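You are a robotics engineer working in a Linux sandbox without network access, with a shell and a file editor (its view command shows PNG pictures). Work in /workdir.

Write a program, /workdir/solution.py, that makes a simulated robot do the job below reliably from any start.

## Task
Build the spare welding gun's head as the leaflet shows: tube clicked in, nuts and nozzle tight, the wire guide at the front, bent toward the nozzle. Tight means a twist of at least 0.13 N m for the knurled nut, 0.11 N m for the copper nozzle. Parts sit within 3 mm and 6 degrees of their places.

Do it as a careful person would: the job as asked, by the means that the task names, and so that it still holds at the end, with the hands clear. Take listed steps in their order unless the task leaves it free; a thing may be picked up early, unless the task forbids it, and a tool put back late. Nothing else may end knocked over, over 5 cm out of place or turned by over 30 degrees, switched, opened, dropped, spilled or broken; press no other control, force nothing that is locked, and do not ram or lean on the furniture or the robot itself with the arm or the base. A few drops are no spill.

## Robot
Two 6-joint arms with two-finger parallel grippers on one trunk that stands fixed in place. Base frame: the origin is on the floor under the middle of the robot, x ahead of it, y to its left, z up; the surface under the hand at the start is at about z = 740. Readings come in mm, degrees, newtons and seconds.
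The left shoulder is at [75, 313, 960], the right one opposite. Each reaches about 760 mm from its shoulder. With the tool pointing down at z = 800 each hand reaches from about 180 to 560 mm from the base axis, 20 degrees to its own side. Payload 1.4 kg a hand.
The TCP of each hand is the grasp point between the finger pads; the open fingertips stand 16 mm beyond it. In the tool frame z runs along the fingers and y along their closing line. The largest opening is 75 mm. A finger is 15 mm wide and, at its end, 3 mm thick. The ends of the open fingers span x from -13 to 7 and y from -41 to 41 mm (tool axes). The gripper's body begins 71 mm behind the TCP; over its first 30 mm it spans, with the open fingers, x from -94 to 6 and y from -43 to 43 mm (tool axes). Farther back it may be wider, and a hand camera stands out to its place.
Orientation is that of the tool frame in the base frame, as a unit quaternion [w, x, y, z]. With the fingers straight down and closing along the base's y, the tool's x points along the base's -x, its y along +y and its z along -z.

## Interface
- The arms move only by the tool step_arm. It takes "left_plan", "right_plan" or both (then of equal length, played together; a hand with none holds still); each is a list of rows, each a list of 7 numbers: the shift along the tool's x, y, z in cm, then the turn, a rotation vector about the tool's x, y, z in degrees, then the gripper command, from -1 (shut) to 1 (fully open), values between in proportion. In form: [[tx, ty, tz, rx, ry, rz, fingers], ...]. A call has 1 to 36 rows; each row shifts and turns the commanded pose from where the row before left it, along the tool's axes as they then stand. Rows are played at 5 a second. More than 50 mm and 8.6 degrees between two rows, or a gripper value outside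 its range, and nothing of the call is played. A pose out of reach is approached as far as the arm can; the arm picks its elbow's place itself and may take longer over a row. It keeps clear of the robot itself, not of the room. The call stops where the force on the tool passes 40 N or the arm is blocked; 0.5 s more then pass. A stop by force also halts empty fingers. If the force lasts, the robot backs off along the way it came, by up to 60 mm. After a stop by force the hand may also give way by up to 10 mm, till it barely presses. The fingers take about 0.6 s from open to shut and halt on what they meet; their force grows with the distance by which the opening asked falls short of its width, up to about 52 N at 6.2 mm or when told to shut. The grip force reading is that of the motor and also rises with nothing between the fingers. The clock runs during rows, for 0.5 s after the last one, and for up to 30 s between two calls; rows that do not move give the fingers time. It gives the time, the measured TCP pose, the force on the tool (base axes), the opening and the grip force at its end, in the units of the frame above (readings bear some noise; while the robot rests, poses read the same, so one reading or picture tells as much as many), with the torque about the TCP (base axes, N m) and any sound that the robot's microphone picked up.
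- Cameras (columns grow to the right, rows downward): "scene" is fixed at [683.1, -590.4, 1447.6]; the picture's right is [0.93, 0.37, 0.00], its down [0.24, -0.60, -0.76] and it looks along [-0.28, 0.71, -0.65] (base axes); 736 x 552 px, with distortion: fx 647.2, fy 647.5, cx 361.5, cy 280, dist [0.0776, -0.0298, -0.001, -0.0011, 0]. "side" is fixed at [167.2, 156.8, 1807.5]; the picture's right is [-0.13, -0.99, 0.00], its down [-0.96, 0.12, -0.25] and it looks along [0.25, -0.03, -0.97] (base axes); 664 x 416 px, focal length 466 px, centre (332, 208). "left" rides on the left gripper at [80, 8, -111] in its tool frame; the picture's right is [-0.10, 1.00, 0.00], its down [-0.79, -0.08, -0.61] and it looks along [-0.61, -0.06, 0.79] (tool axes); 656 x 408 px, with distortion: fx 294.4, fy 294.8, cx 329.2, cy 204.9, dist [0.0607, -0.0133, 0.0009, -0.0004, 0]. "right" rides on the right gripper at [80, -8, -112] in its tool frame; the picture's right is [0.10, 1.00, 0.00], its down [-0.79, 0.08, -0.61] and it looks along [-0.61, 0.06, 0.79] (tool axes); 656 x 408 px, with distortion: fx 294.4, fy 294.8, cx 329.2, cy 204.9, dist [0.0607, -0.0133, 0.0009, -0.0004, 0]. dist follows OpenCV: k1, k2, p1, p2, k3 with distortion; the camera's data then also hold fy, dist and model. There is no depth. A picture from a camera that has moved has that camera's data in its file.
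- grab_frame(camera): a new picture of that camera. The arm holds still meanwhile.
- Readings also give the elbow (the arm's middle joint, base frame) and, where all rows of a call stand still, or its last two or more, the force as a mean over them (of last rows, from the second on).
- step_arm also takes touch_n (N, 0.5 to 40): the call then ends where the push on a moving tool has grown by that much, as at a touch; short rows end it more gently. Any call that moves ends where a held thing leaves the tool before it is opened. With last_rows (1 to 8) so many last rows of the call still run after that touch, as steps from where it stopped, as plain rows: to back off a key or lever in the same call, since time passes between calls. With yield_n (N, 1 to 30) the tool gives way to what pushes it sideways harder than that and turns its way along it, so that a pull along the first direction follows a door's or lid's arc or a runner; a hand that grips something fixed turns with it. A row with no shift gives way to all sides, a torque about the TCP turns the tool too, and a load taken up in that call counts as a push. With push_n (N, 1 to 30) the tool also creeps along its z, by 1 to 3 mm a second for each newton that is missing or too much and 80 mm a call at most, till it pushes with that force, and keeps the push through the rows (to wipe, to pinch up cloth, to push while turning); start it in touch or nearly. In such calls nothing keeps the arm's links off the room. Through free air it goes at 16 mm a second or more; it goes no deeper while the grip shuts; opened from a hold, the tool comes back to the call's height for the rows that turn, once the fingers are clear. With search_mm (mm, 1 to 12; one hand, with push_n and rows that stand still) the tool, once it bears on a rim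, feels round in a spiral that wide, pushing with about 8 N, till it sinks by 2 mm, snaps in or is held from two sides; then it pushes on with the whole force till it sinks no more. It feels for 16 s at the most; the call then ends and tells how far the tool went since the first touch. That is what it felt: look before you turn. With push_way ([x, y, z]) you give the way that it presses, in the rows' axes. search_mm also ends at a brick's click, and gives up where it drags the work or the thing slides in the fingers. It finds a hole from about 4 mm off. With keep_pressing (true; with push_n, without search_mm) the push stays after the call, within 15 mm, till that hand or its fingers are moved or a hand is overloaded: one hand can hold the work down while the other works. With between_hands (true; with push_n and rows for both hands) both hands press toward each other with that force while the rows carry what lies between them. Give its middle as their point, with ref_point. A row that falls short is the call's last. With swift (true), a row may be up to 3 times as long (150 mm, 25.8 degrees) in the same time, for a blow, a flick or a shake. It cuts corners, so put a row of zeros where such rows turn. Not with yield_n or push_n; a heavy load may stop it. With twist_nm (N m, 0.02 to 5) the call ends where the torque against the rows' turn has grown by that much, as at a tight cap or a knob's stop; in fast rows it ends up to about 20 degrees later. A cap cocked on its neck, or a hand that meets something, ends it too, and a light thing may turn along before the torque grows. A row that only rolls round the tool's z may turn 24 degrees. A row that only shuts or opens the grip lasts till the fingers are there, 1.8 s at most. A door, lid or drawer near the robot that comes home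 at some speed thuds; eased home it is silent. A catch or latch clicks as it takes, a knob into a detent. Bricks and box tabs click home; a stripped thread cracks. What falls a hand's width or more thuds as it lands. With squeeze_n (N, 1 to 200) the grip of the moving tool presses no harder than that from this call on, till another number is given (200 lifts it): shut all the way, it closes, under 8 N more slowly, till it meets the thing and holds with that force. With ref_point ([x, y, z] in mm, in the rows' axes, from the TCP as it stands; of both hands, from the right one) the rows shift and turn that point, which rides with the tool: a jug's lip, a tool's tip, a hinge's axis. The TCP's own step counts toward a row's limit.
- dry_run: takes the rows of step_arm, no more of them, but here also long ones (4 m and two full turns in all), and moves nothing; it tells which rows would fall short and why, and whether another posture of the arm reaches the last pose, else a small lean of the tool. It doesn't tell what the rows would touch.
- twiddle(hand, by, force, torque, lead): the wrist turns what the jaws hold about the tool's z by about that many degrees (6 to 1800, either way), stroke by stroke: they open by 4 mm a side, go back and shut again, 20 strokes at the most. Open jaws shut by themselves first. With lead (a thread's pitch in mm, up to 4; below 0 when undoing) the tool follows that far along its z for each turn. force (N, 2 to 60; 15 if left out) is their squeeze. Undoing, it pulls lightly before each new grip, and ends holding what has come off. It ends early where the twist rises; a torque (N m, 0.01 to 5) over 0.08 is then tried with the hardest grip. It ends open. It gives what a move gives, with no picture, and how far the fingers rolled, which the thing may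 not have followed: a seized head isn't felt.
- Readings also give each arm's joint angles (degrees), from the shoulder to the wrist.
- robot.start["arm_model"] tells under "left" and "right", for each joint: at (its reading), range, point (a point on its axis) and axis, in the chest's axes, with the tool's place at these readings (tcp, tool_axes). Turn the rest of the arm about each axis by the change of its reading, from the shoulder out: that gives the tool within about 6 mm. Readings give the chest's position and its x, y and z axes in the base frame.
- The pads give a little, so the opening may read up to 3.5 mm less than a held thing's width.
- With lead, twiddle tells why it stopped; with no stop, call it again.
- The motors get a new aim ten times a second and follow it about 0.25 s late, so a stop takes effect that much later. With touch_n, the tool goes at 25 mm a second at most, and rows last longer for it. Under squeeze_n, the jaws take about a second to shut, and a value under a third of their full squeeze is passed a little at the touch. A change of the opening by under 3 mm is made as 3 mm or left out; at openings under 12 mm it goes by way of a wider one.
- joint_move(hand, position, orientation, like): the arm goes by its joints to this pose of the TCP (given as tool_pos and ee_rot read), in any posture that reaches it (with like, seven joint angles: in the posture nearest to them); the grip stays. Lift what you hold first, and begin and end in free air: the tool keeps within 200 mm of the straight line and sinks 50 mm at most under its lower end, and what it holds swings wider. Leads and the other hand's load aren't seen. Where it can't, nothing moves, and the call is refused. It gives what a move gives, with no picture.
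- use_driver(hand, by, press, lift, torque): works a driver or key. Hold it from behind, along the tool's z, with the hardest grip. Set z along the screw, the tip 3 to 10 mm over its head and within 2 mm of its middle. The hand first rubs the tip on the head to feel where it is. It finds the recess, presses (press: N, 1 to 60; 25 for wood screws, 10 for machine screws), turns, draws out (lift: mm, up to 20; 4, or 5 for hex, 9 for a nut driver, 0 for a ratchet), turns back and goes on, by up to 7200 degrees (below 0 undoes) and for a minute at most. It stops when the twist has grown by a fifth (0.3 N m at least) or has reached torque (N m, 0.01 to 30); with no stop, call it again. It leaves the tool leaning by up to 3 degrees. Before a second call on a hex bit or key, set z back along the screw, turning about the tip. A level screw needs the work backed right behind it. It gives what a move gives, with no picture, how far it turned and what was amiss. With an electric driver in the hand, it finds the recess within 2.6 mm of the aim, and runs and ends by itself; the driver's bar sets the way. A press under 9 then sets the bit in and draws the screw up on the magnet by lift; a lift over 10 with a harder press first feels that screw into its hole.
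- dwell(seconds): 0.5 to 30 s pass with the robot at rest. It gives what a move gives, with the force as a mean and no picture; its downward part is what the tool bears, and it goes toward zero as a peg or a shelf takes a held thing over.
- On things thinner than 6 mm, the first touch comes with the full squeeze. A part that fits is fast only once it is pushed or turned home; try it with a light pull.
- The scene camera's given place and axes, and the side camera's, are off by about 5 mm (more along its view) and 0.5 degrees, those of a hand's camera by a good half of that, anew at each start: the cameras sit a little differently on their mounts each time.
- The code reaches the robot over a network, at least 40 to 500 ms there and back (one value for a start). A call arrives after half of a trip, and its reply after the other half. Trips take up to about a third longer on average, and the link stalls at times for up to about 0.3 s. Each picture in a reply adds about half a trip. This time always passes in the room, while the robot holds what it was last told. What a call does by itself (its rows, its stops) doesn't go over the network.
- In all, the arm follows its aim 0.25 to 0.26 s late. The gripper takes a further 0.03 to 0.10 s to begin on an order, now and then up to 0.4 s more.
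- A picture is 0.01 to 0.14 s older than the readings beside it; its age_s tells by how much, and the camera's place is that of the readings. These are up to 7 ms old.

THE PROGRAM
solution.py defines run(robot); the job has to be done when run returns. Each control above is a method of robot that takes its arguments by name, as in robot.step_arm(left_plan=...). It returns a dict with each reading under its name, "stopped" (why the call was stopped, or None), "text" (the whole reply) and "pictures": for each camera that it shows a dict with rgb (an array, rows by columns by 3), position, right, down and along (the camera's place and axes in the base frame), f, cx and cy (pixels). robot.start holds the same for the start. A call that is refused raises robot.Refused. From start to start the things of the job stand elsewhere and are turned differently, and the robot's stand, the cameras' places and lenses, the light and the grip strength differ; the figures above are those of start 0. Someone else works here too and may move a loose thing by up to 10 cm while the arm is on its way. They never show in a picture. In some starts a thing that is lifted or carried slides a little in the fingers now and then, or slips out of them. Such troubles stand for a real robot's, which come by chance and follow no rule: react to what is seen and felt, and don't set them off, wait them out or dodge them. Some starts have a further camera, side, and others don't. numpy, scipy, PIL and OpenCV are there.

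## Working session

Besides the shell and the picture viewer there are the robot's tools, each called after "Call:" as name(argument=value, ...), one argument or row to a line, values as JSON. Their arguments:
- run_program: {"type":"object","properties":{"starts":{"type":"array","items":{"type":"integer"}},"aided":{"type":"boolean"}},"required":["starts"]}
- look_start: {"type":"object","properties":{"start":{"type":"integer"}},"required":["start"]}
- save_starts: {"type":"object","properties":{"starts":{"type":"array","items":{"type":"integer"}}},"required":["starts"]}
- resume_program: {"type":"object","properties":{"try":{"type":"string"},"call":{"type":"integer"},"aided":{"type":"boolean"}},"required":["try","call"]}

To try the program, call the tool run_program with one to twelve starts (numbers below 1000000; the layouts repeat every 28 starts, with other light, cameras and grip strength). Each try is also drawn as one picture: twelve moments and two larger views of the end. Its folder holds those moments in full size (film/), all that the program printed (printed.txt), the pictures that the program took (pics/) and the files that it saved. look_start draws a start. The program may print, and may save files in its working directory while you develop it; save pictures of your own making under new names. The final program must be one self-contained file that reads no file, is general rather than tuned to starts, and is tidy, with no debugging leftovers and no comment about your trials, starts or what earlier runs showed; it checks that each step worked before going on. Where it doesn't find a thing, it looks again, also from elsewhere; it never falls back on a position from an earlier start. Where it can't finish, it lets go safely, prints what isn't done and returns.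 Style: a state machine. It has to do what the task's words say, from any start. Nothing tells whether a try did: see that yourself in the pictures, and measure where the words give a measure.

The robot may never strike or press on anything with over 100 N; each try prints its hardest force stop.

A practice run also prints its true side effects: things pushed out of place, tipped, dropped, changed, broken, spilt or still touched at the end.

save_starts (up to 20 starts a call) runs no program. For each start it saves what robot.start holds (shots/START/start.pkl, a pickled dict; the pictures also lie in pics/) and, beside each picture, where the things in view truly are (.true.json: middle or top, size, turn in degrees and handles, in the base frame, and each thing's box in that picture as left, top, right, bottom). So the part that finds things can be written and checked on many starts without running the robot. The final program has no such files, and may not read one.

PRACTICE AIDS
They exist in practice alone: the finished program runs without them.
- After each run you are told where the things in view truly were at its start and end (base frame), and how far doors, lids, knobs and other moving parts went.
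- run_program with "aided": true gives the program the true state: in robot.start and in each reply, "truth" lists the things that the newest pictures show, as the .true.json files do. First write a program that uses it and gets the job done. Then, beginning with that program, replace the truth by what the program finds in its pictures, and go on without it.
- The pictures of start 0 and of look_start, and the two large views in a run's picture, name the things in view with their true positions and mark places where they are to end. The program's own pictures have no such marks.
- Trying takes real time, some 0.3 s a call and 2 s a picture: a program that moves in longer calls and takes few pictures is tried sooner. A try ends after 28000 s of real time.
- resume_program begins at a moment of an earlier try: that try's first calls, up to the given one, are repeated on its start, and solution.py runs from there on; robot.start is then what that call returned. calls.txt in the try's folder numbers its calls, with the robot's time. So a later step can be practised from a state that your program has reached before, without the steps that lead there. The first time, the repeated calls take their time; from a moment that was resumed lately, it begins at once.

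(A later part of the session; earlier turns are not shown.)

```bash
cd /workdir; cat src/a_geometry.py; cat src/b_shapes.py
```

```text
"""Builds the welding gun's head as its leaflet shows.

Everything is planned in the gun's frame: origin on the table under the head, x toward the grip,
y toward the back, z up (mm, degrees). The hand cameras are matched to edge models of the gun and
of the parts; each match also refines a model of the arms' errors. A state machine (class Job)
takes the parts one by one through finding, picking, fitting, fastening and checking.
"""
import math

import cv2
import numpy as np
from scipy.spatial import ConvexHull
from scipy.spatial.transform import Rotation

# ---------------------------------------------------------------------------------------------
# Poses and arm kinematics
# ---------------------------------------------------------------------------------------------

RAD = math.pi / 180
EX, EY, EZ = np.eye(3)
HANDS = ("left", "right")
SIDE = {"left": 1, "right": -1}
OTHER = {"left": "right", "right": "left"}
JOINT_RANGE = np.array([[-148, 173], [-88, 118], [24, 175], [-88, 88], [20, 160], [-118, 118]], float)
SHOULDER = np.array([60.0, 300.0, 960.0])
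UPPER_ARM, FOREARM, WRIST_LINK = 264.0, np.array([-60.0, 0.0, 245.0]), 74.0
WRIST_TO_TCP = np.array([44.0, 0.0, 166.3])
FULL_GAP = 75.0


def shift(x=0.0, y=0.0, z=0.0):
    T = np.eye(4)
    T[:3, 3] = x, y, z
    return T


def turn(axis, degrees):
    """Rotation about axis 0, 1 or 2; an array of angles gives an array of poses."""
    a = np.asarray(degrees, float) * RAD
    i, j = (axis + 1) % 3, (axis + 2) % 3
    T = np.zeros(a.shape + (4, 4))
    T[..., 3, 3] = T[..., axis, axis] = 1
    T[..., i, i] = T[..., j, j] = np.cos(a)
    T[..., j, i] = np.sin(a)
    T[..., i, j] = -T[..., j, i]
    return T


def inverse(T):
    out = np.zeros(T.shape)
    Rt = np.swapaxes(T[..., :3, :3], -1, -2)
    out[..., :3, :3] = Rt
    out[..., :3, 3] = -(Rt @ T[..., :3, 3:])[..., 0]
    out[..., 3, 3] = 1
    return out


def apply(T, points):
    points = np.asarray(points, float)
    if points.ndim == 1:
        return T[..., :3, :3] @ points + T[..., :3, 3]
    return points @ np.swapaxes(T[..., :3, :3], -1, -2) + T[..., None, :3, 3]


def twist(v):
    """Pose from a shift (mm) and a rotation vector (degrees)."""
    T = shift(*v[:3])
    T[:3, :3] = Rotation.from_rotvec(np.asarray(v[3:]) * RAD).as_matrix()
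    return T


def untwist(T):
    return np.r_[T[:3, 3], Rotation.from_matrix(T[:3, :3]).as_rotvec() / RAD]


def blend(A, B, share):
    return A @ twist(untwist(inverse(A) @ B) * share)


def norm(v):
    return np.linalg.norm(v, axis=-1)


def lean(T):
    """Angle between a pose's z axis and the vertical."""
    return math.degrees(math.acos(np.clip(T[2, 2], -1, 1)))


def heading(T):
    return math.degrees(math.atan2(T[1, 0] - T[0, 1], T[0, 0] + T[1, 1]))


def tool_axes(azimuth, tilt):
    """Fingers pointing down and, by tilt, toward azimuth; the camera trails behind them."""
    return turn(2, azimuth) @ turn(1, 180 - np.asarray(tilt, float))


def arm_foot(hand):
    return shift(*(SHOULDER * [1, SIDE[hand], 1]))


def links(hand, q, stretch=(0, 0, 0)):
    """Poses of shoulder, elbow, wrist pitch, wrist centre and TCP in the arm's own frame."""
    s = SIDE[hand]
    shoulder = turn(2, -s * q[..., 0]) @ shift(x=20) @ turn(1, q[..., 1])
    elbow = shoulder @ shift(z=UPPER_ARM + stretch[0]) @ turn(1, q[..., 2])
    pitch = elbow @ shift(*(FOREARM + EZ * stretch[1])) @ turn(1, q[..., 3])
    wrist = pitch @ shift(z=WRIST_LINK + stretch[2])
    tcp = wrist @ turn(0, -s * (q[..., 4] - 90)) @ turn(2, -s * q[..., 5]) @ shift(*WRIST_TO_TCP)
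    return shoulder, elbow, pitch, wrist, tcp


def joints_for(hand, T):
    """Joint angles for TCP poses in the arm's own frame; out of reach the elbow comes out straight."""
    s = SIDE[hand]
    W = apply(T, -WRIST_TO_TCP)
    swing = np.arctan2(W[..., 1], W[..., 0]) / RAD
    R = turn(2, -swing) @ T
    yaw = np.arccos(np.clip(-s * R[..., 1, 2], -1, 1)) / RAD
    pitch = np.arctan2(R[..., 0, 2], R[..., 2, 2]) / RAD % 360
    U = inverse(turn(1, pitch) @ turn(0, -s * (yaw - 90))) @ R
    roll = -s * np.arctan2(U[..., 1, 0], U[..., 0, 0]) / RAD
    out = np.hypot(W[..., 0], W[..., 1]) - 20 - WRIST_LINK * np.sin(pitch * RAD)
    up = W[..., 2] - WRIST_LINK * np.cos(pitch * RAD)
    a, b = UPPER_ARM, norm(FOREARM)
    bend = np.arccos(np.clip((out ** 2 + up ** 2 - a * a - b * b) / (2 * a * b), -1, 1))
    shoulder = (np.arctan2(out, up) - np.arctan2(b * np.sin(bend), a + b * np.cos(bend))) / RAD
    elbow = (bend - math.atan2(FOREARM[0], FOREARM[2])) / RAD
    return np.stack([-s * swing, shoulder, elbow, pitch - shoulder - elbow, yaw, roll], -1)


def joint_room(q):
    """Degrees left to the nearest joint limit; the elbow's count half, as it straightens quickly."""
    room = np.minimum(q - JOINT_RANGE[:, 0], JOINT_RANGE[:, 1] - q)
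    return (room * [1, 1, 0.5, 1, 1, 1]).min(-1)


# ---------------------------------------------------------------------------------------------
# Shapes: convex solids (for hiding, colour and clearance) and the edges that pictures show
# ---------------------------------------------------------------------------------------------

class Solid:
    def __init__(self, corners, colour):
        hull = ConvexHull(corners)
        self.corners, self.colour = np.asarray(corners, float), colour
        self.faces = self.corners[hull.simplices]
        self.normals = hull.equations[:, :3]
        self.planes = hull.equations[np.unique(hull.equations.round(3), axis=0, return_index=True)[1]]
        self.centre = (self.corners.min(0) + self.corners.max(0)) / 2
        self.radius = norm(self.corners - self.centre).max()

    def distance(self, points):
        return (points @ self.planes[:, :3].T + self.planes[:, 3]).max(-1)

    def cuts(self, points, eye, grow, start):
        """Whether the solid lies on the way from each point to the eye, from start (mm) on."""
        way = eye - points
        way /= norm(way)[:, None]
        hit = norm(np.cross(self.centre - points, way)) < self.radius + max(grow, 0)
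        near = np.flatnonzero(hit)
        height = points[near] @ self.planes[:, :3].T + self.planes[:, 3] - grow
        rate = way[near] @ self.planes[:, :3].T + 1e-9
        at = -height / rate
        enter = np.maximum(np.where(rate < 0, at, -np.inf).max(1), start)
        leave = np.minimum(np.where(rate > 0, at, np.inf).min(1), norm(eye - points[near]))
        hit[near] = enter < leave
        return hit


class Shape:
    """An edge sample holds: point, tangent, the normals of its two faces, rounding, kind.
    Kind 0 is a fixed edge; kinds -1 and 1 are the two outlines of a cone, which follow the eye."""

    def __init__(self):
        self.solids = []
        self.samples = np.zeros((0, 14))
        self._skin = None

    def _add(self, points, tangent, n1, n2, rounding=0.0, kind=0):
        rows = np.zeros((len(points), 14))
        rows[:, :3], rows[:, 3:6], rows[:, 6:9], rows[:, 9:12] = points, tangent, n1, n2
        rows[:, 12], rows[:, 13] = rounding, kind
        self.samples = np.vstack([self.samples, rows])

    def line(self, a, b, n1, n2=None, rounding=0.0):
        a, b = np.array(a, float), np.array(b, float)
        length = norm(b - a)
        end = min(1.5 / length, 0.3)
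        share = np.linspace(end, 1 - end, max(2, round(1.8 * math.sqrt(length))))
        self._add(a + share[:, None] * (b - a), (b - a) / length, n1, n1 if n2 is None else n2, rounding)

    def outline(self, corners, normal):
        for i, corner in enumerate(corners):
            self.line(corner, corners[i - 1], normal)

    def square(self, centre, half):
        self.outline([np.array(centre) + [a * half, b * half, 0] for a, b in ((1, 1), (-1, 1), (-1, -1), (1, -1))], EZ)

    def circle(self, centre, radius, up=1, slope=None, at=np.eye(4)):
        a = np.linspace(0, 2 * math.pi, round(8 + 2 * radius), endpoint=False)
        out = np.c_[np.cos(a), np.sin(a), 0 * a]
        R = at[:3, :3]
        side = up * EZ if slope is None else (out + slope * EZ) / math.hypot(1, slope)
        self._add(apply(at, centre + radius * out), np.cross(EZ, out) @ R.T, up * R[:, 2], side @ R.T)

    def block(self, low, high, colour, at=np.eye(4)):
        corners = [[x, y, z] for x in (low[0], high[0]) for y in (low[1], high[1]) for z in (low[2], high[2])]
        self.solids.append(Solid(apply(at, corners), colour))

    def box_edges(self, low, high, rounding=0.0, skip=(), at=np.eye(4)):
        ends = {-1: np.array(low, float) + rounding, 1: np.array(high, float) - rounding}
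        for k in range(3):
            i, j = (k + 1) % 3, (k + 2) % 3
            for a, b in ((1, 1), (-1, 1), (-1, -1), (1, -1)):
                if (i, a) in skip or (j, b) in skip:
                    continue
                start = ends[-1].copy()
                start[i], start[j] = ends[a][i], ends[b][j]
                stop = start.copy()
                stop[k] = ends[1][k]
                self.line(apply(at, start), apply(at, stop), a * at[:3, i], b * at[:3, j], rounding)

    def box(self, low, high, colour, rounding=0.0, skip=(), at=np.eye(4)):
        self.block(np.array(low) + 0.3 * rounding, np.array(high) - 0.3 * rounding, colour, at)
        self.box_edges(low, high, rounding, skip, at)

    def rod(self, z0, z1, r0, r1, colour, at=np.eye(4)):
        a = np.linspace(0, 2 * math.pi, 16, endpoint=False)
        rings = [np.c_[r * np.cos(a), r * np.sin(a), z + 0 * a] for z, r in ((z0, r0), (z1, r1))]
        self.solids.append(Solid(apply(at, np.vstack(rings)), colour))

    def cone(self, z0, z1, r0, r1, colour, rims=(True, True), at=np.eye(4)):
        self.rod(z0, z1, r0, r1, colour, at)
        slope = (r0 - r1) / (z1 - z0)
        for shown, z, r, up in zip(rims, (z0, z1), (r0, r1), (-1, 1)):
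            if shown:
                self.circle(z * EZ, r, up, slope, at)
        share = np.linspace(0, 1, round(2 + 2.5 * math.sqrt(z1 - z0)))[1:-1]
        for kind in (-1, 1):
            self._add(apply(at, np.outer(z0 + share * (z1 - z0), EZ)), at[:3, 2], slope * EX, 0,
                      r0 + share * (r1 - r0), kind)

    def edges(self, eye):
        """Points and tangents of the edges that face the eye."""
        P, T, n1, n2 = (self.samples[:, i:i + 3] for i in (0, 3, 6, 9))
        r, kind = self.samples[:, 12], self.samples[:, 13]
        sight = eye - P
        along = (sight * T).sum(1)
        across = sight - along[:, None] * T
        far = norm(across) + 1e-9
        across /= far[:, None]
        aside = np.cross(T, across)
        sight /= norm(sight)[:, None]
        f1, f2 = (n1 * sight).sum(1), (n2 * sight).sum(1)
        outer = (f1 > 0) != (f2 > 0)
        seen = (np.maximum(f1, f2) > 0.1) & (outer | ((r < 1.01) & (np.minimum(f1, f2) > 0.08)))
        out = np.where(outer[:, None], aside * np.sign((aside * (n1 + n2)).sum(1))[:, None], (n1 + n2) * 0.707)
        cone = kind != 0
        cos = np.clip((r - n1[:, 0] * along) / far, -1, 1)
        seen[cone] = np.abs(cos[cone]) < 0.9
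        out[cone] = (across * cos[:, None] + aside * (kind * np.sqrt(1 - cos ** 2))[:, None])[cone]
        tangent = T - np.where(cone, n1[:, 0], 0)[:, None] * out
        return (P + r[:, None] * out)[seen], tangent[seen]

    def hides(self, points, eye, grow=-0.2, start=0.4):
        hidden = np.zeros(len(points), bool)
        for solid in self.solids:
            hidden |= solid.cuts(points, eye, grow, start)
        return hidden

    def distance(self, points):
        return np.min([solid.distance(points) for solid in self.solids], 0)

    @property
    def corners(self):
        return np.vstack([solid.corners for solid in self.solids])

    @property
    def skin(self):
        """Points strewn evenly over the surface, with their normals and colours."""
        if self._skin is None:
            rng = np.random.default_rng(0)
            faces = np.vstack([s.faces for s in self.solids])
            normals = np.vstack([s.normals for s in self.solids])
            colours = np.array([s.colour for s in self.solids for _ in s.faces])
            area = norm(np.cross(faces[:, 1] - faces[:, 0], faces[:, 2] - faces[:, 0]))
            pick = rng.choice(len(faces), 500, p=area / area.sum())
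            points = (faces[pick] * rng.dirichlet([1, 1, 1], len(pick))[:, :, None]).sum(1)
            bare = self.distance(points + 0.2 * normals[pick]) > 0
            self._skin = points[bare], normals[pick][bare], colours[pick][bare]
        return self._skin


SEAT, STUD_X, STUD_TOP = 82.0, 26.0, 148.0
SOCKET_Y = -36.0
BLOCK_TOP, BLOCK_FLOOR, BLOCK_SPAN = 26.0, 8.0, 70.0
FOOT, FAR_END = (2, -1), (1, 1)


def gun_shape():
    s = Shape()
    s.box((-60, -50, 0), (60, 50, 7.7), "dark")
    for a in (-1, 1):
        for b in (-1, 1):
            s.circle(np.array([50 * a, 40 * b, 9.3]), 4.5)
        s.block((-34, 20 * a, 8), (34, 32 * a, 41.5), "dark")
        s.line((-32, 20 * a, 41.5), (32, 20 * a, 41.5), EZ)
        s.cone(SEAT, STUD_TOP - 2.5, 2.45, 2.45, "grey", (False, False), shift(x=a * STUD_X))
        s.rod(STUD_TOP - 2.5, STUD_TOP, 2.45, 1.3, "grey", shift(x=a * STUD_X))
    s.box((-36, -20, 8), (36, 20, SEAT), "grey", 3.3, [FOOT])
    s.circle((SEAT + 0.2) * EZ, 11.0)
    s.outline([(-21.3, -20.1, 53.9), (-6.7, -20.1, 53.9), (-14, -20.1, 69)], -EY)
    grip = shift(36, 0, 70.5) @ turn(1, 11.3)
    s.block((-3, -15.5, -38), (109, 15.5, 1), "grey", grip)
    s.box((16, -5.85, -3), (45.8, 5.85, 7.2), "dark", 1.5, [FOOT], grip)
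    s.rod(109, 123, 13, 13, "dark", grip @ shift(z=-19.4) @ turn(1, 90))
    return s


def plate_shape(colour, height, boss=False):
    s = Shape()
    s.box((-36, -20, 0), (36, 20, height), colour, 0.5)
    for z, up in ((height, 1), (0, -1)):
        for a in (-1, 1):
            s.circle(np.array([a * STUD_X, 0, z]), 2.95, up)
        if not boss:
            s.circle(z * EZ, 10.9, up)
    if boss:
        s.box((-9.5, -9.5, height - 0.5), (9.5, 9.5, 24), colour, 0.5, [FOOT])
        s.circle(24 * EZ, 6.25)
    return s


def nut_shape():
    s = Shape()
    s.cone(0, 9.5, 6, 6, "dark", (True, False))
    s.cone(9.5, 20.9, 9.9, 9.9, "dark")
    s.circle(20.9 * EZ, 2.7)
    s.circle(0 * EZ, 2.7, -1)
    return s


def tube_shape():
    s = Shape()
    s.cone(0, 18, 6, 6, "grey", (True, False))
    s.cone(18, 63, 7.45, 7.45, "grey")
    s.cone(63, 70, 4.8, 4.8, "grey", (False, True))
    return s


def guide_arm_shape():
    s = Shape()
    for quarter in range(4):
        s.block((10.2, -13.75, 0), (13.75, 13.75, 11.8), "brass", turn(2, 90 * quarter))
    s.box_edges((-13.75, -13.75, 0), (13.75, 13.75, 11.8), 0.5)
    s.box((-8.85, -45.1, 0), (8.85, -13.7, 11.8), "brass", 0.5, [FAR_END])
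    s.square((0, 0, 11.8), 10.2)
    s.square((0, SOCKET_Y, 11.8), 4.5)
    return s


def nozzle_shape():
    s = Shape()
    s.cone(0, 13.7, 11, 11, "copper")
    s.cone(13.7, 36, 10.3, 3.0, "copper", (False, True))
    s.circle(0 * EZ, 5.3, -1)
    return s


def wire_guide_shape():
    s = Shape()
    s.box((-4, -4, 0), (4, 4, 18.2), "brass", 0.3, [(2, 1)])
    s.box((-6.25, -6.25, 18), (6.25, 6.25, 37.8), "brass", 0.5)
    s.cone(37.8, 66, 2.55, 2.55, "copper", (False, False))
    s.cone(0, 42, 2.55, 2.55, "copper", (False, True), shift(z=66) @ turn(0, -29.5))
    return s


def block_shape():
    s = Shape()
    s.box((-21.9, -60, 0), (21.9, 60, BLOCK_TOP - 0.2), "wood")
    return s


def leaflet_shape():
    """The sheet, with the origin at the middle of its lower edge."""
    s = Shape()
    s.block((-210, 0, 0), (210, 3, 297), "white", turn(0, -27))
    return s


FINGER_CUTS = ((16, -6, 2.8), (0, -25, 5), (-14, -39, 9.5), (-35, -70, 16), (-47, -95, 21), (-71, -95, 21))
FINGER_FRONT = 6.5


def finger_shape(side):
    """One finger in the tool's frame, its pad in the plane y = 0."""
    s = Shape()
    cuts = [[(x, y, z) for x in (back, FINGER_FRONT) for y in (0, side * thick)] for z, back, thick in FINGER_CUTS]
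    s.solids = [Solid(a + b, "dark") for a, b in zip(cuts, cuts[1:])]
    return s


def palm_shape():
    s = Shape()
    s.block((-94, -43, -92), (6, 43, -60), "dark")
    s.block((-96, -30, -200), (-14, 30, -92), "dark")
    return s
```

```bash
cd /workdir; cat dev/base.py; cat dev/show.py; cat tmp/truth.py
```

```text
import numpy as np, pickle, time, os, math
from scipy.spatial.transform import Rotation as Rot
def q2R(q): return Rot.from_quat([q[1],q[2],q[3],q[0]]).as_matrix()
def R2q(R):
    q=Rot.from_matrix(R).as_quat(); return [float(q[3]),float(q[0]),float(q[1]),float(q[2])]
def rv2R(v): return Rot.from_rotvec(v).as_matrix()
def R2rv(R): return Rot.from_matrix(R).as_rotvec()
def Rz(d): c,s=math.cos(math.radians(d)),math.sin(math.radians(d)); return np.array([[c,-s,0],[s,c,0],[0,0,1.]])
def Ry(d): c,s=math.cos(math.radians(d)),math.sin(math.radians(d)); return np.array([[c,0,s],[0,1.,0],[-s,0,c]])
def Rx(d): c,s=math.cos(math.radians(d)),math.sin(math.radians(d)); return np.array([[1.,0,0],[0,c,-s],[0,s,c]])
R0=np.diag([-1.,1,-1])
SIDE={'left':1,'right':-1}
LIM=np.array([[-148,173],[-88,118],[2,175],[-88,88],[2,178],[-118,118.]])
def fk(h,q):
    s=SIDE[h]
    R=Rz(-s*q[0]); p=np.array([60,300*s,960.])+R@[20,0,0]
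    R=R@Ry(q[1]); p=p+R@[0,0,264]
    R=R@Ry(q[2]); p=p+R@[-60,0,245]
    R=R@Ry(q[3]); p=p+R@[0,0,74]
    R=R@Rx(-s*(q[4]-90))@Rz(-s*q[5])
    return p+R@[44,0,166.3],R
def ik(h,p,R):
    s=SIDE[h]
    W=np.asarray(p,float)-R@[44,0,166.3]-[60,300*s,960]
    phi=math.degrees(math.atan2(W[1],W[0])); Q=Rz(-phi); W=Q@W; T=Q@R
    q6=math.degrees(math.acos(np.clip(-s*T[1,2],-1,1)))
    th=math.degrees(math.atan2(T[0,2],T[2,2]))%360
    U=(Ry(th)@Rx(-s*(q6-90))).T@T
    q7=-s*math.degrees(math.atan2(U[1,0],U[0,0]))
    dx=W[0]-20-74*math.sin(math.radians(th)); dz=W[2]-74*math.cos(math.radians(th))
    a,b=264,252.24; d=math.hypot(dx,dz)
    c=(d*d-a*a-b*b)/(2*a*b)
    if abs(c)>1: return None
    be=math.acos(c)
    q2=math.degrees(math.atan2(dx,dz)-math.atan2(b*math.sin(be),a+b*c)); q4=math.degrees(be)+13.76
    return np.array([-s*phi,q2,q4,th-q2-q4,q6,q7])
def margin(h,p,R):
    q=ik(h,p,R)
    if q is None: return -99
    return min((q-LIM[:,0]).min(),(LIM[:,1]-q).min(),q[2]-13.76-12)
def qof(r,h):
    q=r[h+'_joint angles']; return np.array([q[0],q[1],q[3],q[4],q[5],q[6]])
def toolR(az,tilt,roll=0):
    "tool leaning outward toward azimuth az by tilt, then rolled"
    return Rz(az)@Ry(-tilt)@R0@Rz(roll)
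CAMP={'left':np.array([80,8,-111.]),'right':np.array([80,-8,-112.])}
class Bot:
    def __init__(s,robot):
        s.robot=robot; s.r=dict(robot.start); s.log=[]; s.g={'left':1.,'right':1.}
    def upd(s,r):
        s.r.update(r); return r
    def pose(s,h): return np.array(s.r[h+'_tool_pos']),q2R(s.r[h+'_ee_rot'])
    def rows(s,p0,Ra,p,R,g,v=40,w=7):
        rv=R2rv(Ra.T@R); p=np.array(p,float)
        n=max(1,int(np.ceil(max(np.linalg.norm(p-p0)/v,np.degrees(np.linalg.norm(rv))/w))))
        return [[float(x) for x in (*((Ra@rv2R(rv*i/n)).T@(p-p0)/n/10),*np.degrees(rv/n),g)] for i in range(n)]
    def move(s,h,p,R,g=None,v=40,w=7,**kw):
        if g is not None: s.g[h]=g
        p0,Ra=s.pose(h); rows=s.rows(p0,Ra,p,R,s.g[h],v,w)
        while rows:
            r=s.upd(s.robot.step_arm(**{h+'_plan':rows[:36]},**kw)); rows=rows[36:]
            if r['stopped']: print('STOP',r['stopped']); break
        return r
    def jmove(s,h,p,R):
        q=ik(h,p,R)
        return s.upd(s.robot.joint_move(hand=h,position=[float(x) for x in p],orientation=R2q(R),like=[float(x) for x in (q[0],q[1],0,*q[2:])]))
    def grip(s,h,g,**kw):
        s.g[h]=g
        return s.upd(s.robot.step_arm(**{h+'_plan':[[0,0,0,0,0,0,g]]},**kw))
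    def shot(s,cam,tag=''):
        r=s.robot.grab_frame(camera=cam); s.upd(r)
        s.log.append(dict(tag=tag,cam=cam,pic=r['pictures'][cam],r={k:v for k,v in s.r.items() if k!='pictures'}))
        return r['pictures'][cam]
    def save(s): pickle.dump(s.log,open('log.pkl','wb'))
def view_pose(h,target,dist,R,aim=(0,-0.42)):
    "TCP position so that target is seen at normalised picture place aim"
    s=SIDE[h]
    right=np.array([-0.1*s,1,0]); along=np.array([-0.61,-0.06*s,0.79]); down=np.cross(along,right)
    d=along+aim[0]*right+aim[1]*down; d/=np.linalg.norm(d)
    return np.array(target,float)-R@(CAMP[h]+dist*d)
import pickle,sys,cv2,numpy as np
def load(run): 
    import glob
    return pickle.load(open(glob.glob(f'/workdir/runs/{int(run):03d}_*/log.pkl')[0],'rb'))
def tile(ims,n,out='/workdir/tmp/a.png'):
    H=max(i.shape[0] for i in ims);W=max(i.shape[1] for i in ims)
    ims=[cv2.copyMakeBorder(i,0,H-i.shape[0],0,W-i.shape[1],cv2.BORDER_CONSTANT) for i in ims]
    while len(ims)%n: ims.append(np.zeros_like(ims[0]))
    cv2.imwrite(out,np.vstack([np.hstack(ims[i:i+n]) for i in range(0,len(ims),n)])[:,:,::-1])
def crop(im,x,y,w,h,f,flip=False):
    c=cv2.getRectSubPix(np.ascontiguousarray(im),(w,h),(float(x)-.5*(w%2==0),float(y)-.5*(h%2==0)))
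    c=cv2.resize(c,None,fx=f,fy=f,interpolation=cv2.INTER_CUBIC)
    return np.ascontiguousarray(c[::-1,::-1]) if flip else c
def rect(pic,Tc,o,ex,ey,ru,rv,sc,step=10):
    "rectify onto plane o+u*ex+v*ey (v up)"
    from vis0 import app,inv
    u=np.arange(ru[0],ru[1],1/sc); v=np.arange(rv[1],rv[0],-1/sc)
    X=np.array(o,float)+u[None,:,None]*np.array(ex)+v[:,None,None]*np.array(ey)
    uv=pic.px(app(inv(Tc),X)).astype(np.float32); im=cv2.remap(pic.rgb,uv[...,0],uv[...,1],cv2.INTER_CUBIC)
    im=np.clip(255*(im/200.)**0.75,0,255).astype(np.uint8)
    for a in range(int(np.ceil(ru[0]/step))*step,int(ru[1]),step):
        x=int(round((a-ru[0])*sc))
        if a%(2*step)==0: cv2.putText(im,str(a),(x-8,10),0,.35,(255,255,0),1)
        for b in range(int(np.ceil(rv[0]/step))*step,int(rv[1]),step):
            y=int(round((rv[1]-b)*sc)); cv2.circle(im,(x,y),1,(255,0,255),-1)
            if b%(2*step)==0: cv2.putText(im,str(b),(0,y+3),0,.35,(255,255,0),1)
    return im
def plot(x,y,c=None,title='',W=300,H=220,line=False):
    im=np.full((H,W,3),255,np.uint8); x=np.asarray(x,float); y=np.asarray(y,float)
    x0,x1,y0,y1=x.min(),x.max()+1e-6,y.min(),y.max()+1e-6
    P=np.c_[30+(x-x0)/(x1-x0)*(W-40),H-18-(y-y0)/(y1-y0)*(H-40)].astype(int)
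    if line: cv2.polylines(im,[P.astype(np.int32)],False,(160,160,160),1)
    for i,p in enumerate(P): cv2.circle(im,tuple(int(v) for v in p),2 if line else 3,(0,0,0) if c is None else {1:(220,0,0),-1:(0,0,255),0:(0,160,0)}[int(c[i])],-1)
    for t,p in ((title,(60,12)),(f'{y1:.2f}',(0,22)),(f'{y0:.2f}',(0,H-18)),(f'{x0:.1f}',(25,H-3)),(f'{x1:.1f}',(W-40,H-3))): cv2.putText(im,t,p,0,.38,(0,0,0),1)
    cv2.rectangle(im,(0,0),(W-1,H-1),(0,0,0)); return im
import json,glob
def truth(s):
    out={}
    for f in glob.glob(f'/workdir/shots/{s}/pics/*.true.json'):
        for t in json.load(open(f))['things']:
            key=(t['name'],tuple(t['centre']) if 'centre' in t else 0)
            out[key]=t
    return list(out.values())
if __name__=='__main__':
    names={}
    for s in range(28):
        for t in truth(s):
            names.setdefault(t['name'],[]).append((s,t))
    for n,l in names.items():
        print(n, l[0][1].get('size'))
        print('  ', '; '.join(f"{s}:{t['centre'][0]:.0f},{t['centre'][1]:.0f},{t['centre'][2]:.0f} y{t.get('yaw',0):.0f}"+(f" t{t['tilt']}" if t.get('tilt') else '') for s,t in l))
        print('  sizes',set(tuple(t.get('size',[])) for s,t in l))
```

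```bash
cd /workdir; cat dev/vis0.py; cat dev/kinfit.py; cat dev/f1.py; cat dev/e3.py; cat start0/pics/000_left.json
```

```text
from base import *
import cv2
GAMMA=float(os.environ.get('GAMMA',2.2))
def T4(R=None,p=(0,0,0)):
    T=np.eye(4); T[:3,3]=p
    if R is not None: T[:3,:3]=R
    return T
def inv(T): return T4(T[:3,:3].T,-T[:3,:3].T@T[:3,3])
def app(T,X): return X@T[:3,:3].T+T[:3,3]
def twist(v): return T4(rv2R(v[3:]),v[:3])
class Pic:
    def __init__(s,p):
        s.rgb=p['rgb']; s.f=np.array([p['f'],p.get('fy',p['f'])]); s.c=np.array([p['cx'],p['cy']])-0.5
        s.k=np.array(p.get('dist',np.zeros(5)),float)
        U,_,V=np.linalg.svd(np.array([p['right'],p['down'],p['along']]).T); s.T=T4(U@V,p['position'])
        s.im=cv2.GaussianBlur((s.rgb.astype(np.float32)/128)**GAMMA*128,(0,0),0.6)
    def px(s,Y):
        z=np.maximum(Y[...,2],1.); x=np.clip(Y[...,0]/z,-1.6,1.6); y=np.clip(Y[...,1]/z,-1.6,1.6); r=x*x+y*y; k=s.k
        g=1+r*(k[0]+r*(k[1]+r*k[4]))
        return np.stack([x*g+2*k[2]*x*y+k[3]*(r+2*x*x),y*g+k[2]*(r+2*y*y)+2*k[3]*x*y],-1)*s.f+s.c
    def ray(s,uv):
        uv=np.atleast_2d(np.asarray(uv,float)); Y=np.c_[(uv-s.c)/s.f,np.ones(len(uv))]*1000
        for _ in range(6): Y[:,:2]+=(uv-s.px(Y))/s.f*900
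        return Y/np.linalg.norm(Y,axis=1,keepdims=True)
class Shape:
    def __init__(s): s.E=[]; s.boxes=[]; s.cones=[]; s.tag=''; s._p=None
    def add(s,P,T,N1,N2,r=0.,kind=0):
        n=len(P); s.E.append((np.c_[P,np.broadcast_to(T,(n,3)),np.broadcast_to(N1,(n,3)),np.broadcast_to(N2,(n,3)),np.full(n,r),np.full(n,kind)],s.tag))
    def line(s,a,b,N1,N2=None,r=0,n=None,kind=0):
        a=np.array(a,float);b=np.array(b,float);L=np.linalg.norm(b-a); n=n or max(2,int(L/3)); m=min(1.5/L,.25)
        s.add(a+np.linspace(m,1-m,n)[:,None]*(b-a),(b-a)/L,N1,N1 if N2 is None else N2,r,kind)
    def box(s,lo,hi,r=0,T=np.eye(4),skip='',n=None):
        lo=np.array(lo,float);hi=np.array(hi,float); s.boxes.append((inv(T),lo+.3*r,hi-.3*r)); I=T[:3,:3].T
        for k in range(3):
            i,j=(k+1)%3,(k+2)%3
            for a in (-1,1):
                for b in (-1,1):
                    if ('-','+')[a>0]+'xyz'[i] in skip or ('-','+')[b>0]+'xyz'[j] in skip: continue
                    A=lo+r;A[i]=(lo+r,hi-r)[a>0][i];A[j]=(lo+r,hi-r)[b>0][j];B=A.copy();B[k]=hi[k]-r
                    s.line(app(T,A),app(T,B),a*I[i],b*I[j],r,n)
    def circle(s,c,r,T=np.eye(4),up=1,side=None,n=None):
        n=n or max(12,int(2*np.pi*r/2)); a=(np.arange(n)+.5)*2*np.pi/n; U=np.c_[np.cos(a),np.sin(a),0*a]; R=T[:3,:3]
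        N=R[:,2]*up
        s.add(app(T,np.array(c)+r*U),np.c_[-U[:,1],U[:,0],0*a]@R.T,N,N if side is None else (U*np.cos(side)+[0,0,np.sin(side)])@R.T)
    def cone(s,z0,z1,r0,r1,T=np.eye(4),rims=(1,1),n=None):
        s.cones.append((inv(T),z0,z1,r0,r1)); al=math.atan2(r0-r1,z1-z0)
        if rims[0]: s.circle([0,0,z0],r0,T,-1,al,n and 2*n)
        if rims[1]: s.circle([0,0,z1],r1,T,1,al,n and 2*n)
        m=min(1/(z1-z0),.25); t=np.linspace(m,1-m,n or max(2,int((z1-z0)/2)))
        for sg in (-1,1):
            k=len(t); s.E.append((np.c_[app(T,np.c_[0*t,0*t,z0+t*(z1-z0)]),np.broadcast_to(T[:3,2],(k,3)),np.full(k,math.tan(al)),np.zeros((k,5)),r0+t*(r1-r0),np.full(k,sg)],s.tag))
    def edges(s,eye):
        if s._p is None: s._p=np.vstack([e for e,_ in s.E]); s.tags=np.array([t for e,t in s.E for _ in e])
        A=s._p; P,T,N1,N2,r,kind=A[:,:3],A[:,3:6],A[:,6:9],A[:,9:12],A[:,12],A[:,13]
        V=eye-P; ez=(V*T).sum(1); H=V-ez[:,None]*T; rho=np.linalg.norm(H,axis=1)+1e-9; H=H/rho[:,None]; S=np.cross(T,H); Vn=V/np.linalg.norm(V,axis=1,keepdims=True)
        f1=(N1*Vn).sum(1); f2=(N2*Vn).sum(1); sil=(f1>0)!=(f2>0)
        ok=(np.maximum(f1,f2)>0.12)&(sil|((r<1.01)&(np.minimum(f1,f2)>0.1)))
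        out=np.where(sil[:,None],S*np.sign((S*(N1+N2)).sum(1))[:,None],(N1+N2)*.7071)
        X=P+r[:,None]*out; T=T.copy()
        c=kind!=0; cs=(r-N1[:,0]*ez)[c]/rho[c]; ok[c]=np.abs(cs)<.9; cs=np.clip(cs,-1,1)
        U=H[c]*cs[:,None]+S[c]*(kind[c]*np.sqrt(1-cs*cs))[:,None]; X[c]=P[c]+r[c,None]*U; T[c]=T[c]-N1[c,:1]*U
        return X,T,ok
    def hides(s,X,eye,grow=-0.2):
        hit=np.zeros(len(X),bool)
        for Ti,lo,hi in s.boxes:
            A=app(Ti,X); D=app(Ti,eye)-A; D[np.abs(D)<1e-9]=1e-9
            t0=(lo-grow-A)/D; t1=(hi+grow-A)/D
            hit|=np.maximum(np.minimum(t0,t1).max(1),0.002)<np.minimum(np.maximum(t0,t1).min(1),1)
        for Ti,z0,z1,r0,r1 in s.cones:
            A=app(Ti,X); D=app(Ti,eye)-A; dz=np.where(np.abs(D[:,2])<1e-9,1e-9,D[:,2])
            ta=(z0-grow-A[:,2])/dz; tb=(z1+grow-A[:,2])/dz; t0=np.maximum(np.minimum(ta,tb),0.002); t1=np.minimum(np.maximum(ta,tb),1)
            k=(r1-r0)/(z1-z0); ra=r0+grow+k*(A[:,2]-z0); rd=k*dz
            a=D[:,0]**2+D[:,1]**2-rd*rd; b=A[:,0]*D[:,0]+A[:,1]*D[:,1]-ra*rd; c=A[:,0]**2+A[:,1]**2-ra*ra
            tm=np.clip(-b/np.where(np.abs(a)<1e-9,1e-9,a),t0,t1)
            hit|=(t0<t1)&(np.minimum.reduce([a*t*t+2*b*t+c for t in (t0,t1,tm)])<0)
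        return hit
def peaks(pic,uv,nrm,rng,K=4,minmag=2.5):
    "edge candidates along normals: offsets (N,K), strengths (N,K)"
    t=np.arange(-rng-1.5,rng+1.51,0.5); tan=np.c_[-nrm[:,1],nrm[:,0]]; prof=0
    for a in (-1,0,1):
        Q=((uv+a*tan)[:,None,:]+t[None,:,None]*nrm[:,None,:]).astype(np.float32)
        prof=prof+cv2.remap(pic.im,Q[...,0],Q[...,1],cv2.INTER_CUBIC,borderMode=cv2.BORDER_REPLICATE)/3
    d=prof[:,2:]-prof[:,:-2]; m=d.mean(2,keepdims=True)
    G=np.sqrt(m[...,0]**2+1.5*((d-m)**2).sum(2)); t=t[2:-2]
    a,b,c=G[:,:-2],G[:,1:-1],G[:,2:]; mag=b/(GAMMA*(np.maximum(prof[:,2:-2].mean(2),4)/128)**(1-1/GAMMA)); pk=(b>=a)&(b>c)&(mag>minmag)
    off=t+0.25*(a-c)/np.minimum(a-2*b+c,-1e-6); S=np.where(pk,mag,0)
    i=np.argsort(-S,1)[:,:K]
    return np.take_along_axis(off,i,1),np.take_along_axis(S,i,1)
def finger_mask(pic):
    m=np.zeros(pic.rgb.shape[:2],np.uint8)
    cv2.fillPoly(m,[np.array([[242,150],[268,160],[270,280],[390,280],[392,150],[420,150],[580,320],[560,408],[90,408],[70,325]])],1)
    return m
def visible(pic,Tc,objs,k,mask=None):
    sh,To=objs[k]; M=inv(Tc)@To; eye=inv(M)[:3,3]
    X,T,ok=sh.edges(eye); Y=app(M,X); uv=pic.px(Y); d=pic.px(Y+0.2*T@M[:3,:3].T)-uv; L=np.linalg.norm(d,axis=1)+1e-9
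    nrm=np.c_[-d[:,1],d[:,0]]/L[:,None]; H,W=pic.rgb.shape[:2]
    ok&=(Y[:,2]>30)&(uv[:,0]>4)&(uv[:,0]<W-5)&(uv[:,1]>4)&(uv[:,1]<H-5)&(L*Y[:,2]/pic.f[0]>0.2*0.25)
    i=np.flatnonzero(ok)
    if mask is not None: i=i[mask[uv[i,1].astype(int),uv[i,0].astype(int)]==0]
    Xw=app(To,X)
    for s2,T2 in objs:
        if len(i): Ti=inv(T2); i=i[~s2.hides(app(Ti,Xw[i]),app(Ti,Tc[:3,3]))]
    return i,X[i],uv[i],nrm[i]
def overlay(pic,Tc,objs,x,y,w,h,f,mask=None):
    x=int(np.clip(x-w//2,0,pic.rgb.shape[1]-w)); y=int(np.clip(y-h//2,0,pic.rgb.shape[0]-h))
    im=cv2.resize(pic.rgb[y:y+h,x:x+w],None,fx=f,fy=f,interpolation=cv2.INTER_CUBIC)
    for k in range(len(objs)):
        i,X,uv,n=visible(pic,Tc,objs,k,mask)
        for u in uv: cv2.circle(im,tuple(np.round(((u-[x,y]+.5)*f-.5)*16).astype(int)),14,(255,0,255),-1,cv2.LINE_AA,4)
    return np.ascontiguousarray(im[::-1,::-1])
from geo import *
from scipy.optimize import least_squares
def frames(h,q):
    s=SIDE[h]; o=[]
    R=Rz(-s*q[0]); p=np.array([60,300*s,960.]); o.append((p,np.array([0,0,-s]))); p=p+R@[20,0,0]; o.append((p,R[:,1]))
    R=R@Ry(q[1]); c1=p+R@[0,0,132]; p=p+R@[0,0,264]; o.append((p,R[:,1]))
    R=R@Ry(q[2]); c2=p+R@[-55,0,125]; p=p+R@[-60,0,245]; o.append((p,R[:,1]))
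    R=R@Ry(q[3]); c3=p+R@[-30,0,60]; p=p+R@[0,0,74]; o.append((p,-s*R[:,0]))
    R=R@Rx(-s*(q[4]-90)); c4=p; R=R@Rz(-s*q[5]); o.append((p,-s*R[:,2])); c5=p+R@[8,0,65]
    return o,[(1,1.47,c1),(2,.98,c2),(3,.47,c3),(4,.4,c4),(5,.8,c5)]
def grav(h,q):
    o,M=frames(h,q)
    return np.array([sum(np.cross(c-p,[0,0,-9.81e-3*m])@a for k,m,c in M if k>=j) for j,(p,a) in enumerate(o)])
NOM={h:None for h in SIDE}
for h,s in SIDE.items():
    r=np.array([-.0970*s,.9953,0]);a=np.array([-.6085,-.0593*s,.7913]); r/=np.linalg.norm(r); a-=r*(a@r); a/=np.linalg.norm(a)
    NOM[h]=T4(np.c_[r,np.cross(a,r),a],[80,8*s,-111.5])
def cam(h,q,x):
    p,R=fk(h,q+x[:6]+x[6:12]*grav(h,q)); return T4(R,p)@NOM[h]@twist(x[12:18]*[1,1,1,.01745,.01745,.01745])
def qfine(l):
    h=l['cam']; return ik(h,np.array(l['r'][h+'_tool_pos']),q2R(l['r'][h+'_ee_rot']))
def err(T,T0):
    "error of the point at the fingertips and of rotation"
    X=np.array([0,-20,140.]); return np.r_[app(T,X)-app(T0,X),np.degrees(R2rv(T[:3,:3]@T0[:3,:3].T))]
def fit(h,S,sig=(.5,.5,.5,.15,.15,.15)):
    def f(x): return np.concatenate([x[:6]/3,x[6:12]/2,x[12:15]/3,x[15:]/.4]+[err(l['T'],cam(h,qof(l['r'],h),x))/sig for l in S])
    return least_squares(f,np.zeros(18),loss='cauchy',f_scale=2).x
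# finger silhouette in the own camera: fit over all starts
from kinfit import *
from show import *
P=[]
for s in range(28):
    d=pickle.load(open(f'/workdir/shots/{s}/start.pkl','rb'))
    for h in SIDE:
        pic=Pic(d['pictures'][h]); M=inv(T4(q2R(d[h+'_ee_rot']),d[h+'_tool_pos']))@pic.T
        P.append(dict(pic=pic,h=h,gap=d[h+'_finger_gap'],M=M,cam=len(P)))
for h in SIDE:
    A=np.array([np.r_[p['M'][:3,3],np.degrees(R2rv(p['M'][:3,:3]@NOM[h][:3,:3].T))] for p in P if p['h']==h]); print(h,A.mean(0).round(2),A.std(0).round(2))
for l in load(6):
    if l['tag']=='gap' and l['r'][l['cam']+'_finger_gap']>10:
        h=l['cam']; P.append(dict(pic=Pic(l['pic']),h=h,gap=l['r'][h+'_finger_gap'],cam=28+(h=='right'))); print(P[-1]['gap'],end=' ')
zo=np.array([13,8,2,-4,-10,-16,-24,-32,-40.]); to=np.interp(-zo,[-16,0,14,50],[2.6,5,9.3,21])
zi=np.array([13,8,2,-4,-10,-17,-25.]); xi=np.interp(-zi,[-16,0,19,35],[-6,-25,-45,-70]); ti=0*zi
tip=np.array([16.]); dc=np.zeros((56,3))
def model(th,gap):
    to_,ti_,tp=th[:9],th[9:16],th[16]; X=[];T=[]
    for s in (-1,1):
        for poly in (np.c_[0*zo+6.5,s*(gap/2+to_),zo],np.c_[xi,s*(gap/2+ti_),zi]):
            for a,b in zip(poly,poly[1:]):
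                for t in (.17,.5,.83): X.append(a+t*(b-a)); T.append(b-a)
        for t in (.9,1.3,1.7): X.append([6,s*(gap/2+t),tp]); T.append([0,1,0])
    return np.array(X),np.array(T)
th=np.r_[to,ti,tip]
for rng in (6,6,4,3,2,1.5,1.5):
    N=17+56*3; H=np.zeros((N,N)); g=np.zeros(N); es=[]
    for p in P:
        def uvs(th,d): X,T=model(th,p['gap']); M=inv(T4(None,d)@NOM[p['h']]); return p['pic'].px(app(M,X)),p['pic'].px(app(M,X+.01*T))
        d=dc[p['cam']]; uv,u2=uvs(th,d); t=u2-uv; n=np.c_[-t[:,1],t[:,0]]/np.linalg.norm(t,axis=1)[:,None]
        off,st=peaks(p['pic'],uv,n,rng); j=(st*np.exp(-.5*(off/rng)**2)).argmax(1); e=off[np.arange(len(j)),j]; w=np.minimum(st[np.arange(len(j)),j]/12,1)**2/(1+(e/(rng*.35))**2)**2
        J=np.array([((uvs(th+.01*v,d)[0]-uv)*n).sum(1)*100 for v in np.eye(17)]+[((uvs(th,d+.01*v)[0]-uv)*n).sum(1)*100 for v in np.eye(3)]).T
        c=list(range(17))+[17+3*p['cam']+k for k in range(3)]; H[np.ix_(c,c)]+=J.T@(J*w[:,None]); g[c]+=J.T@(w*e); es.append(e)
    H[17:,17:]+=np.eye(168)*.1; g[17:]-=.1*dc.ravel(); H+=np.eye(N)*.02
    x=np.linalg.solve(H,g); th+=x[:17]; dc+=x[17:].reshape(-1,3)
print(th.round(2),xi.round(1),np.median(np.abs(es)),np.median(np.abs(es),0).round(1).max()); print(dc[0::2].mean(0),dc[1::2].mean(0),dc.std(0),dc[28:30])
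A=np.array([p['M'][:3,3]-NOM[p['h']][:3,3] for p in P[:56]]); print([np.corrcoef(A[:,k],dc[:,k])[0,1].round(2) for k in range(3)])
def run(robot):
    b=Bot(robot)
    np.set_printoptions(precision=2,suppress=True,linewidth=200)
    b.jmove('right',np.array([300,-330,1000.]),R0)
    # right camera looks at left gripper
    C=np.array([380,60,960.])
    R=toolR(75,55,0); pr=view_pose('right',C+[0,0,40],340,R,(0,-.38)); print(pr,margin('right',pr,R))
    b.jmove('left',C,toolR(-37,0,0)); b.jmove('right',pr,R)
    for roll,g in ((0,1),(45,1),(-50,1),(-100,1),(100,-1),(20,-1)):
        b.move('left',C,toolR(-37,0,roll),g=g); b.upd(robot.dwell(seconds=.5)); b.shot('right','grip')
    b.move('left',C,toolR(-37,0,0),g=1)
    b.jmove('right',np.array([300,-330,1000.]),R0)
    # small steps
    h='left'; P=np.array([480,20,930.]); R=toolR(-33,35,0); b.jmove(h,P,R)
    p,Rm=b.pose(h); print('jmove err',p-P,np.degrees(R2rv(Rm@R.T)))
    b.upd(robot.dwell(seconds=1)); p,Rm=b.pose(h); print('dwell err',p-P)
    for ax in range(3):
        out=[]
        for sg in [1]*6+[-1]*12+[1]*6:
            d=np.zeros(3); d[ax]=sg*1.0
            b.upd(robot.step_arm(left_plan=[[*(R.T@d/10).tolist(),0,0,0,1]]))
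            out.append(b.pose(h)[0]-P)
        print('axis',ax); print(np.array(out).T)
    b.save()
{"position": [150.2, 502.2, 1135.1], "right": [0.0964, 0.9952, 0.0155], "down": [0.7901, -0.0859, 0.607], "along": [0.6054, -0.0463, -0.7945], "f": 294.4, "cx": 329.2, "cy": 204.9, "fy": 294.8, "dist": [0.0607, -0.0133, 0.0009, -0.0004, 0], "model": "radial", "age_s": 0.022}
```

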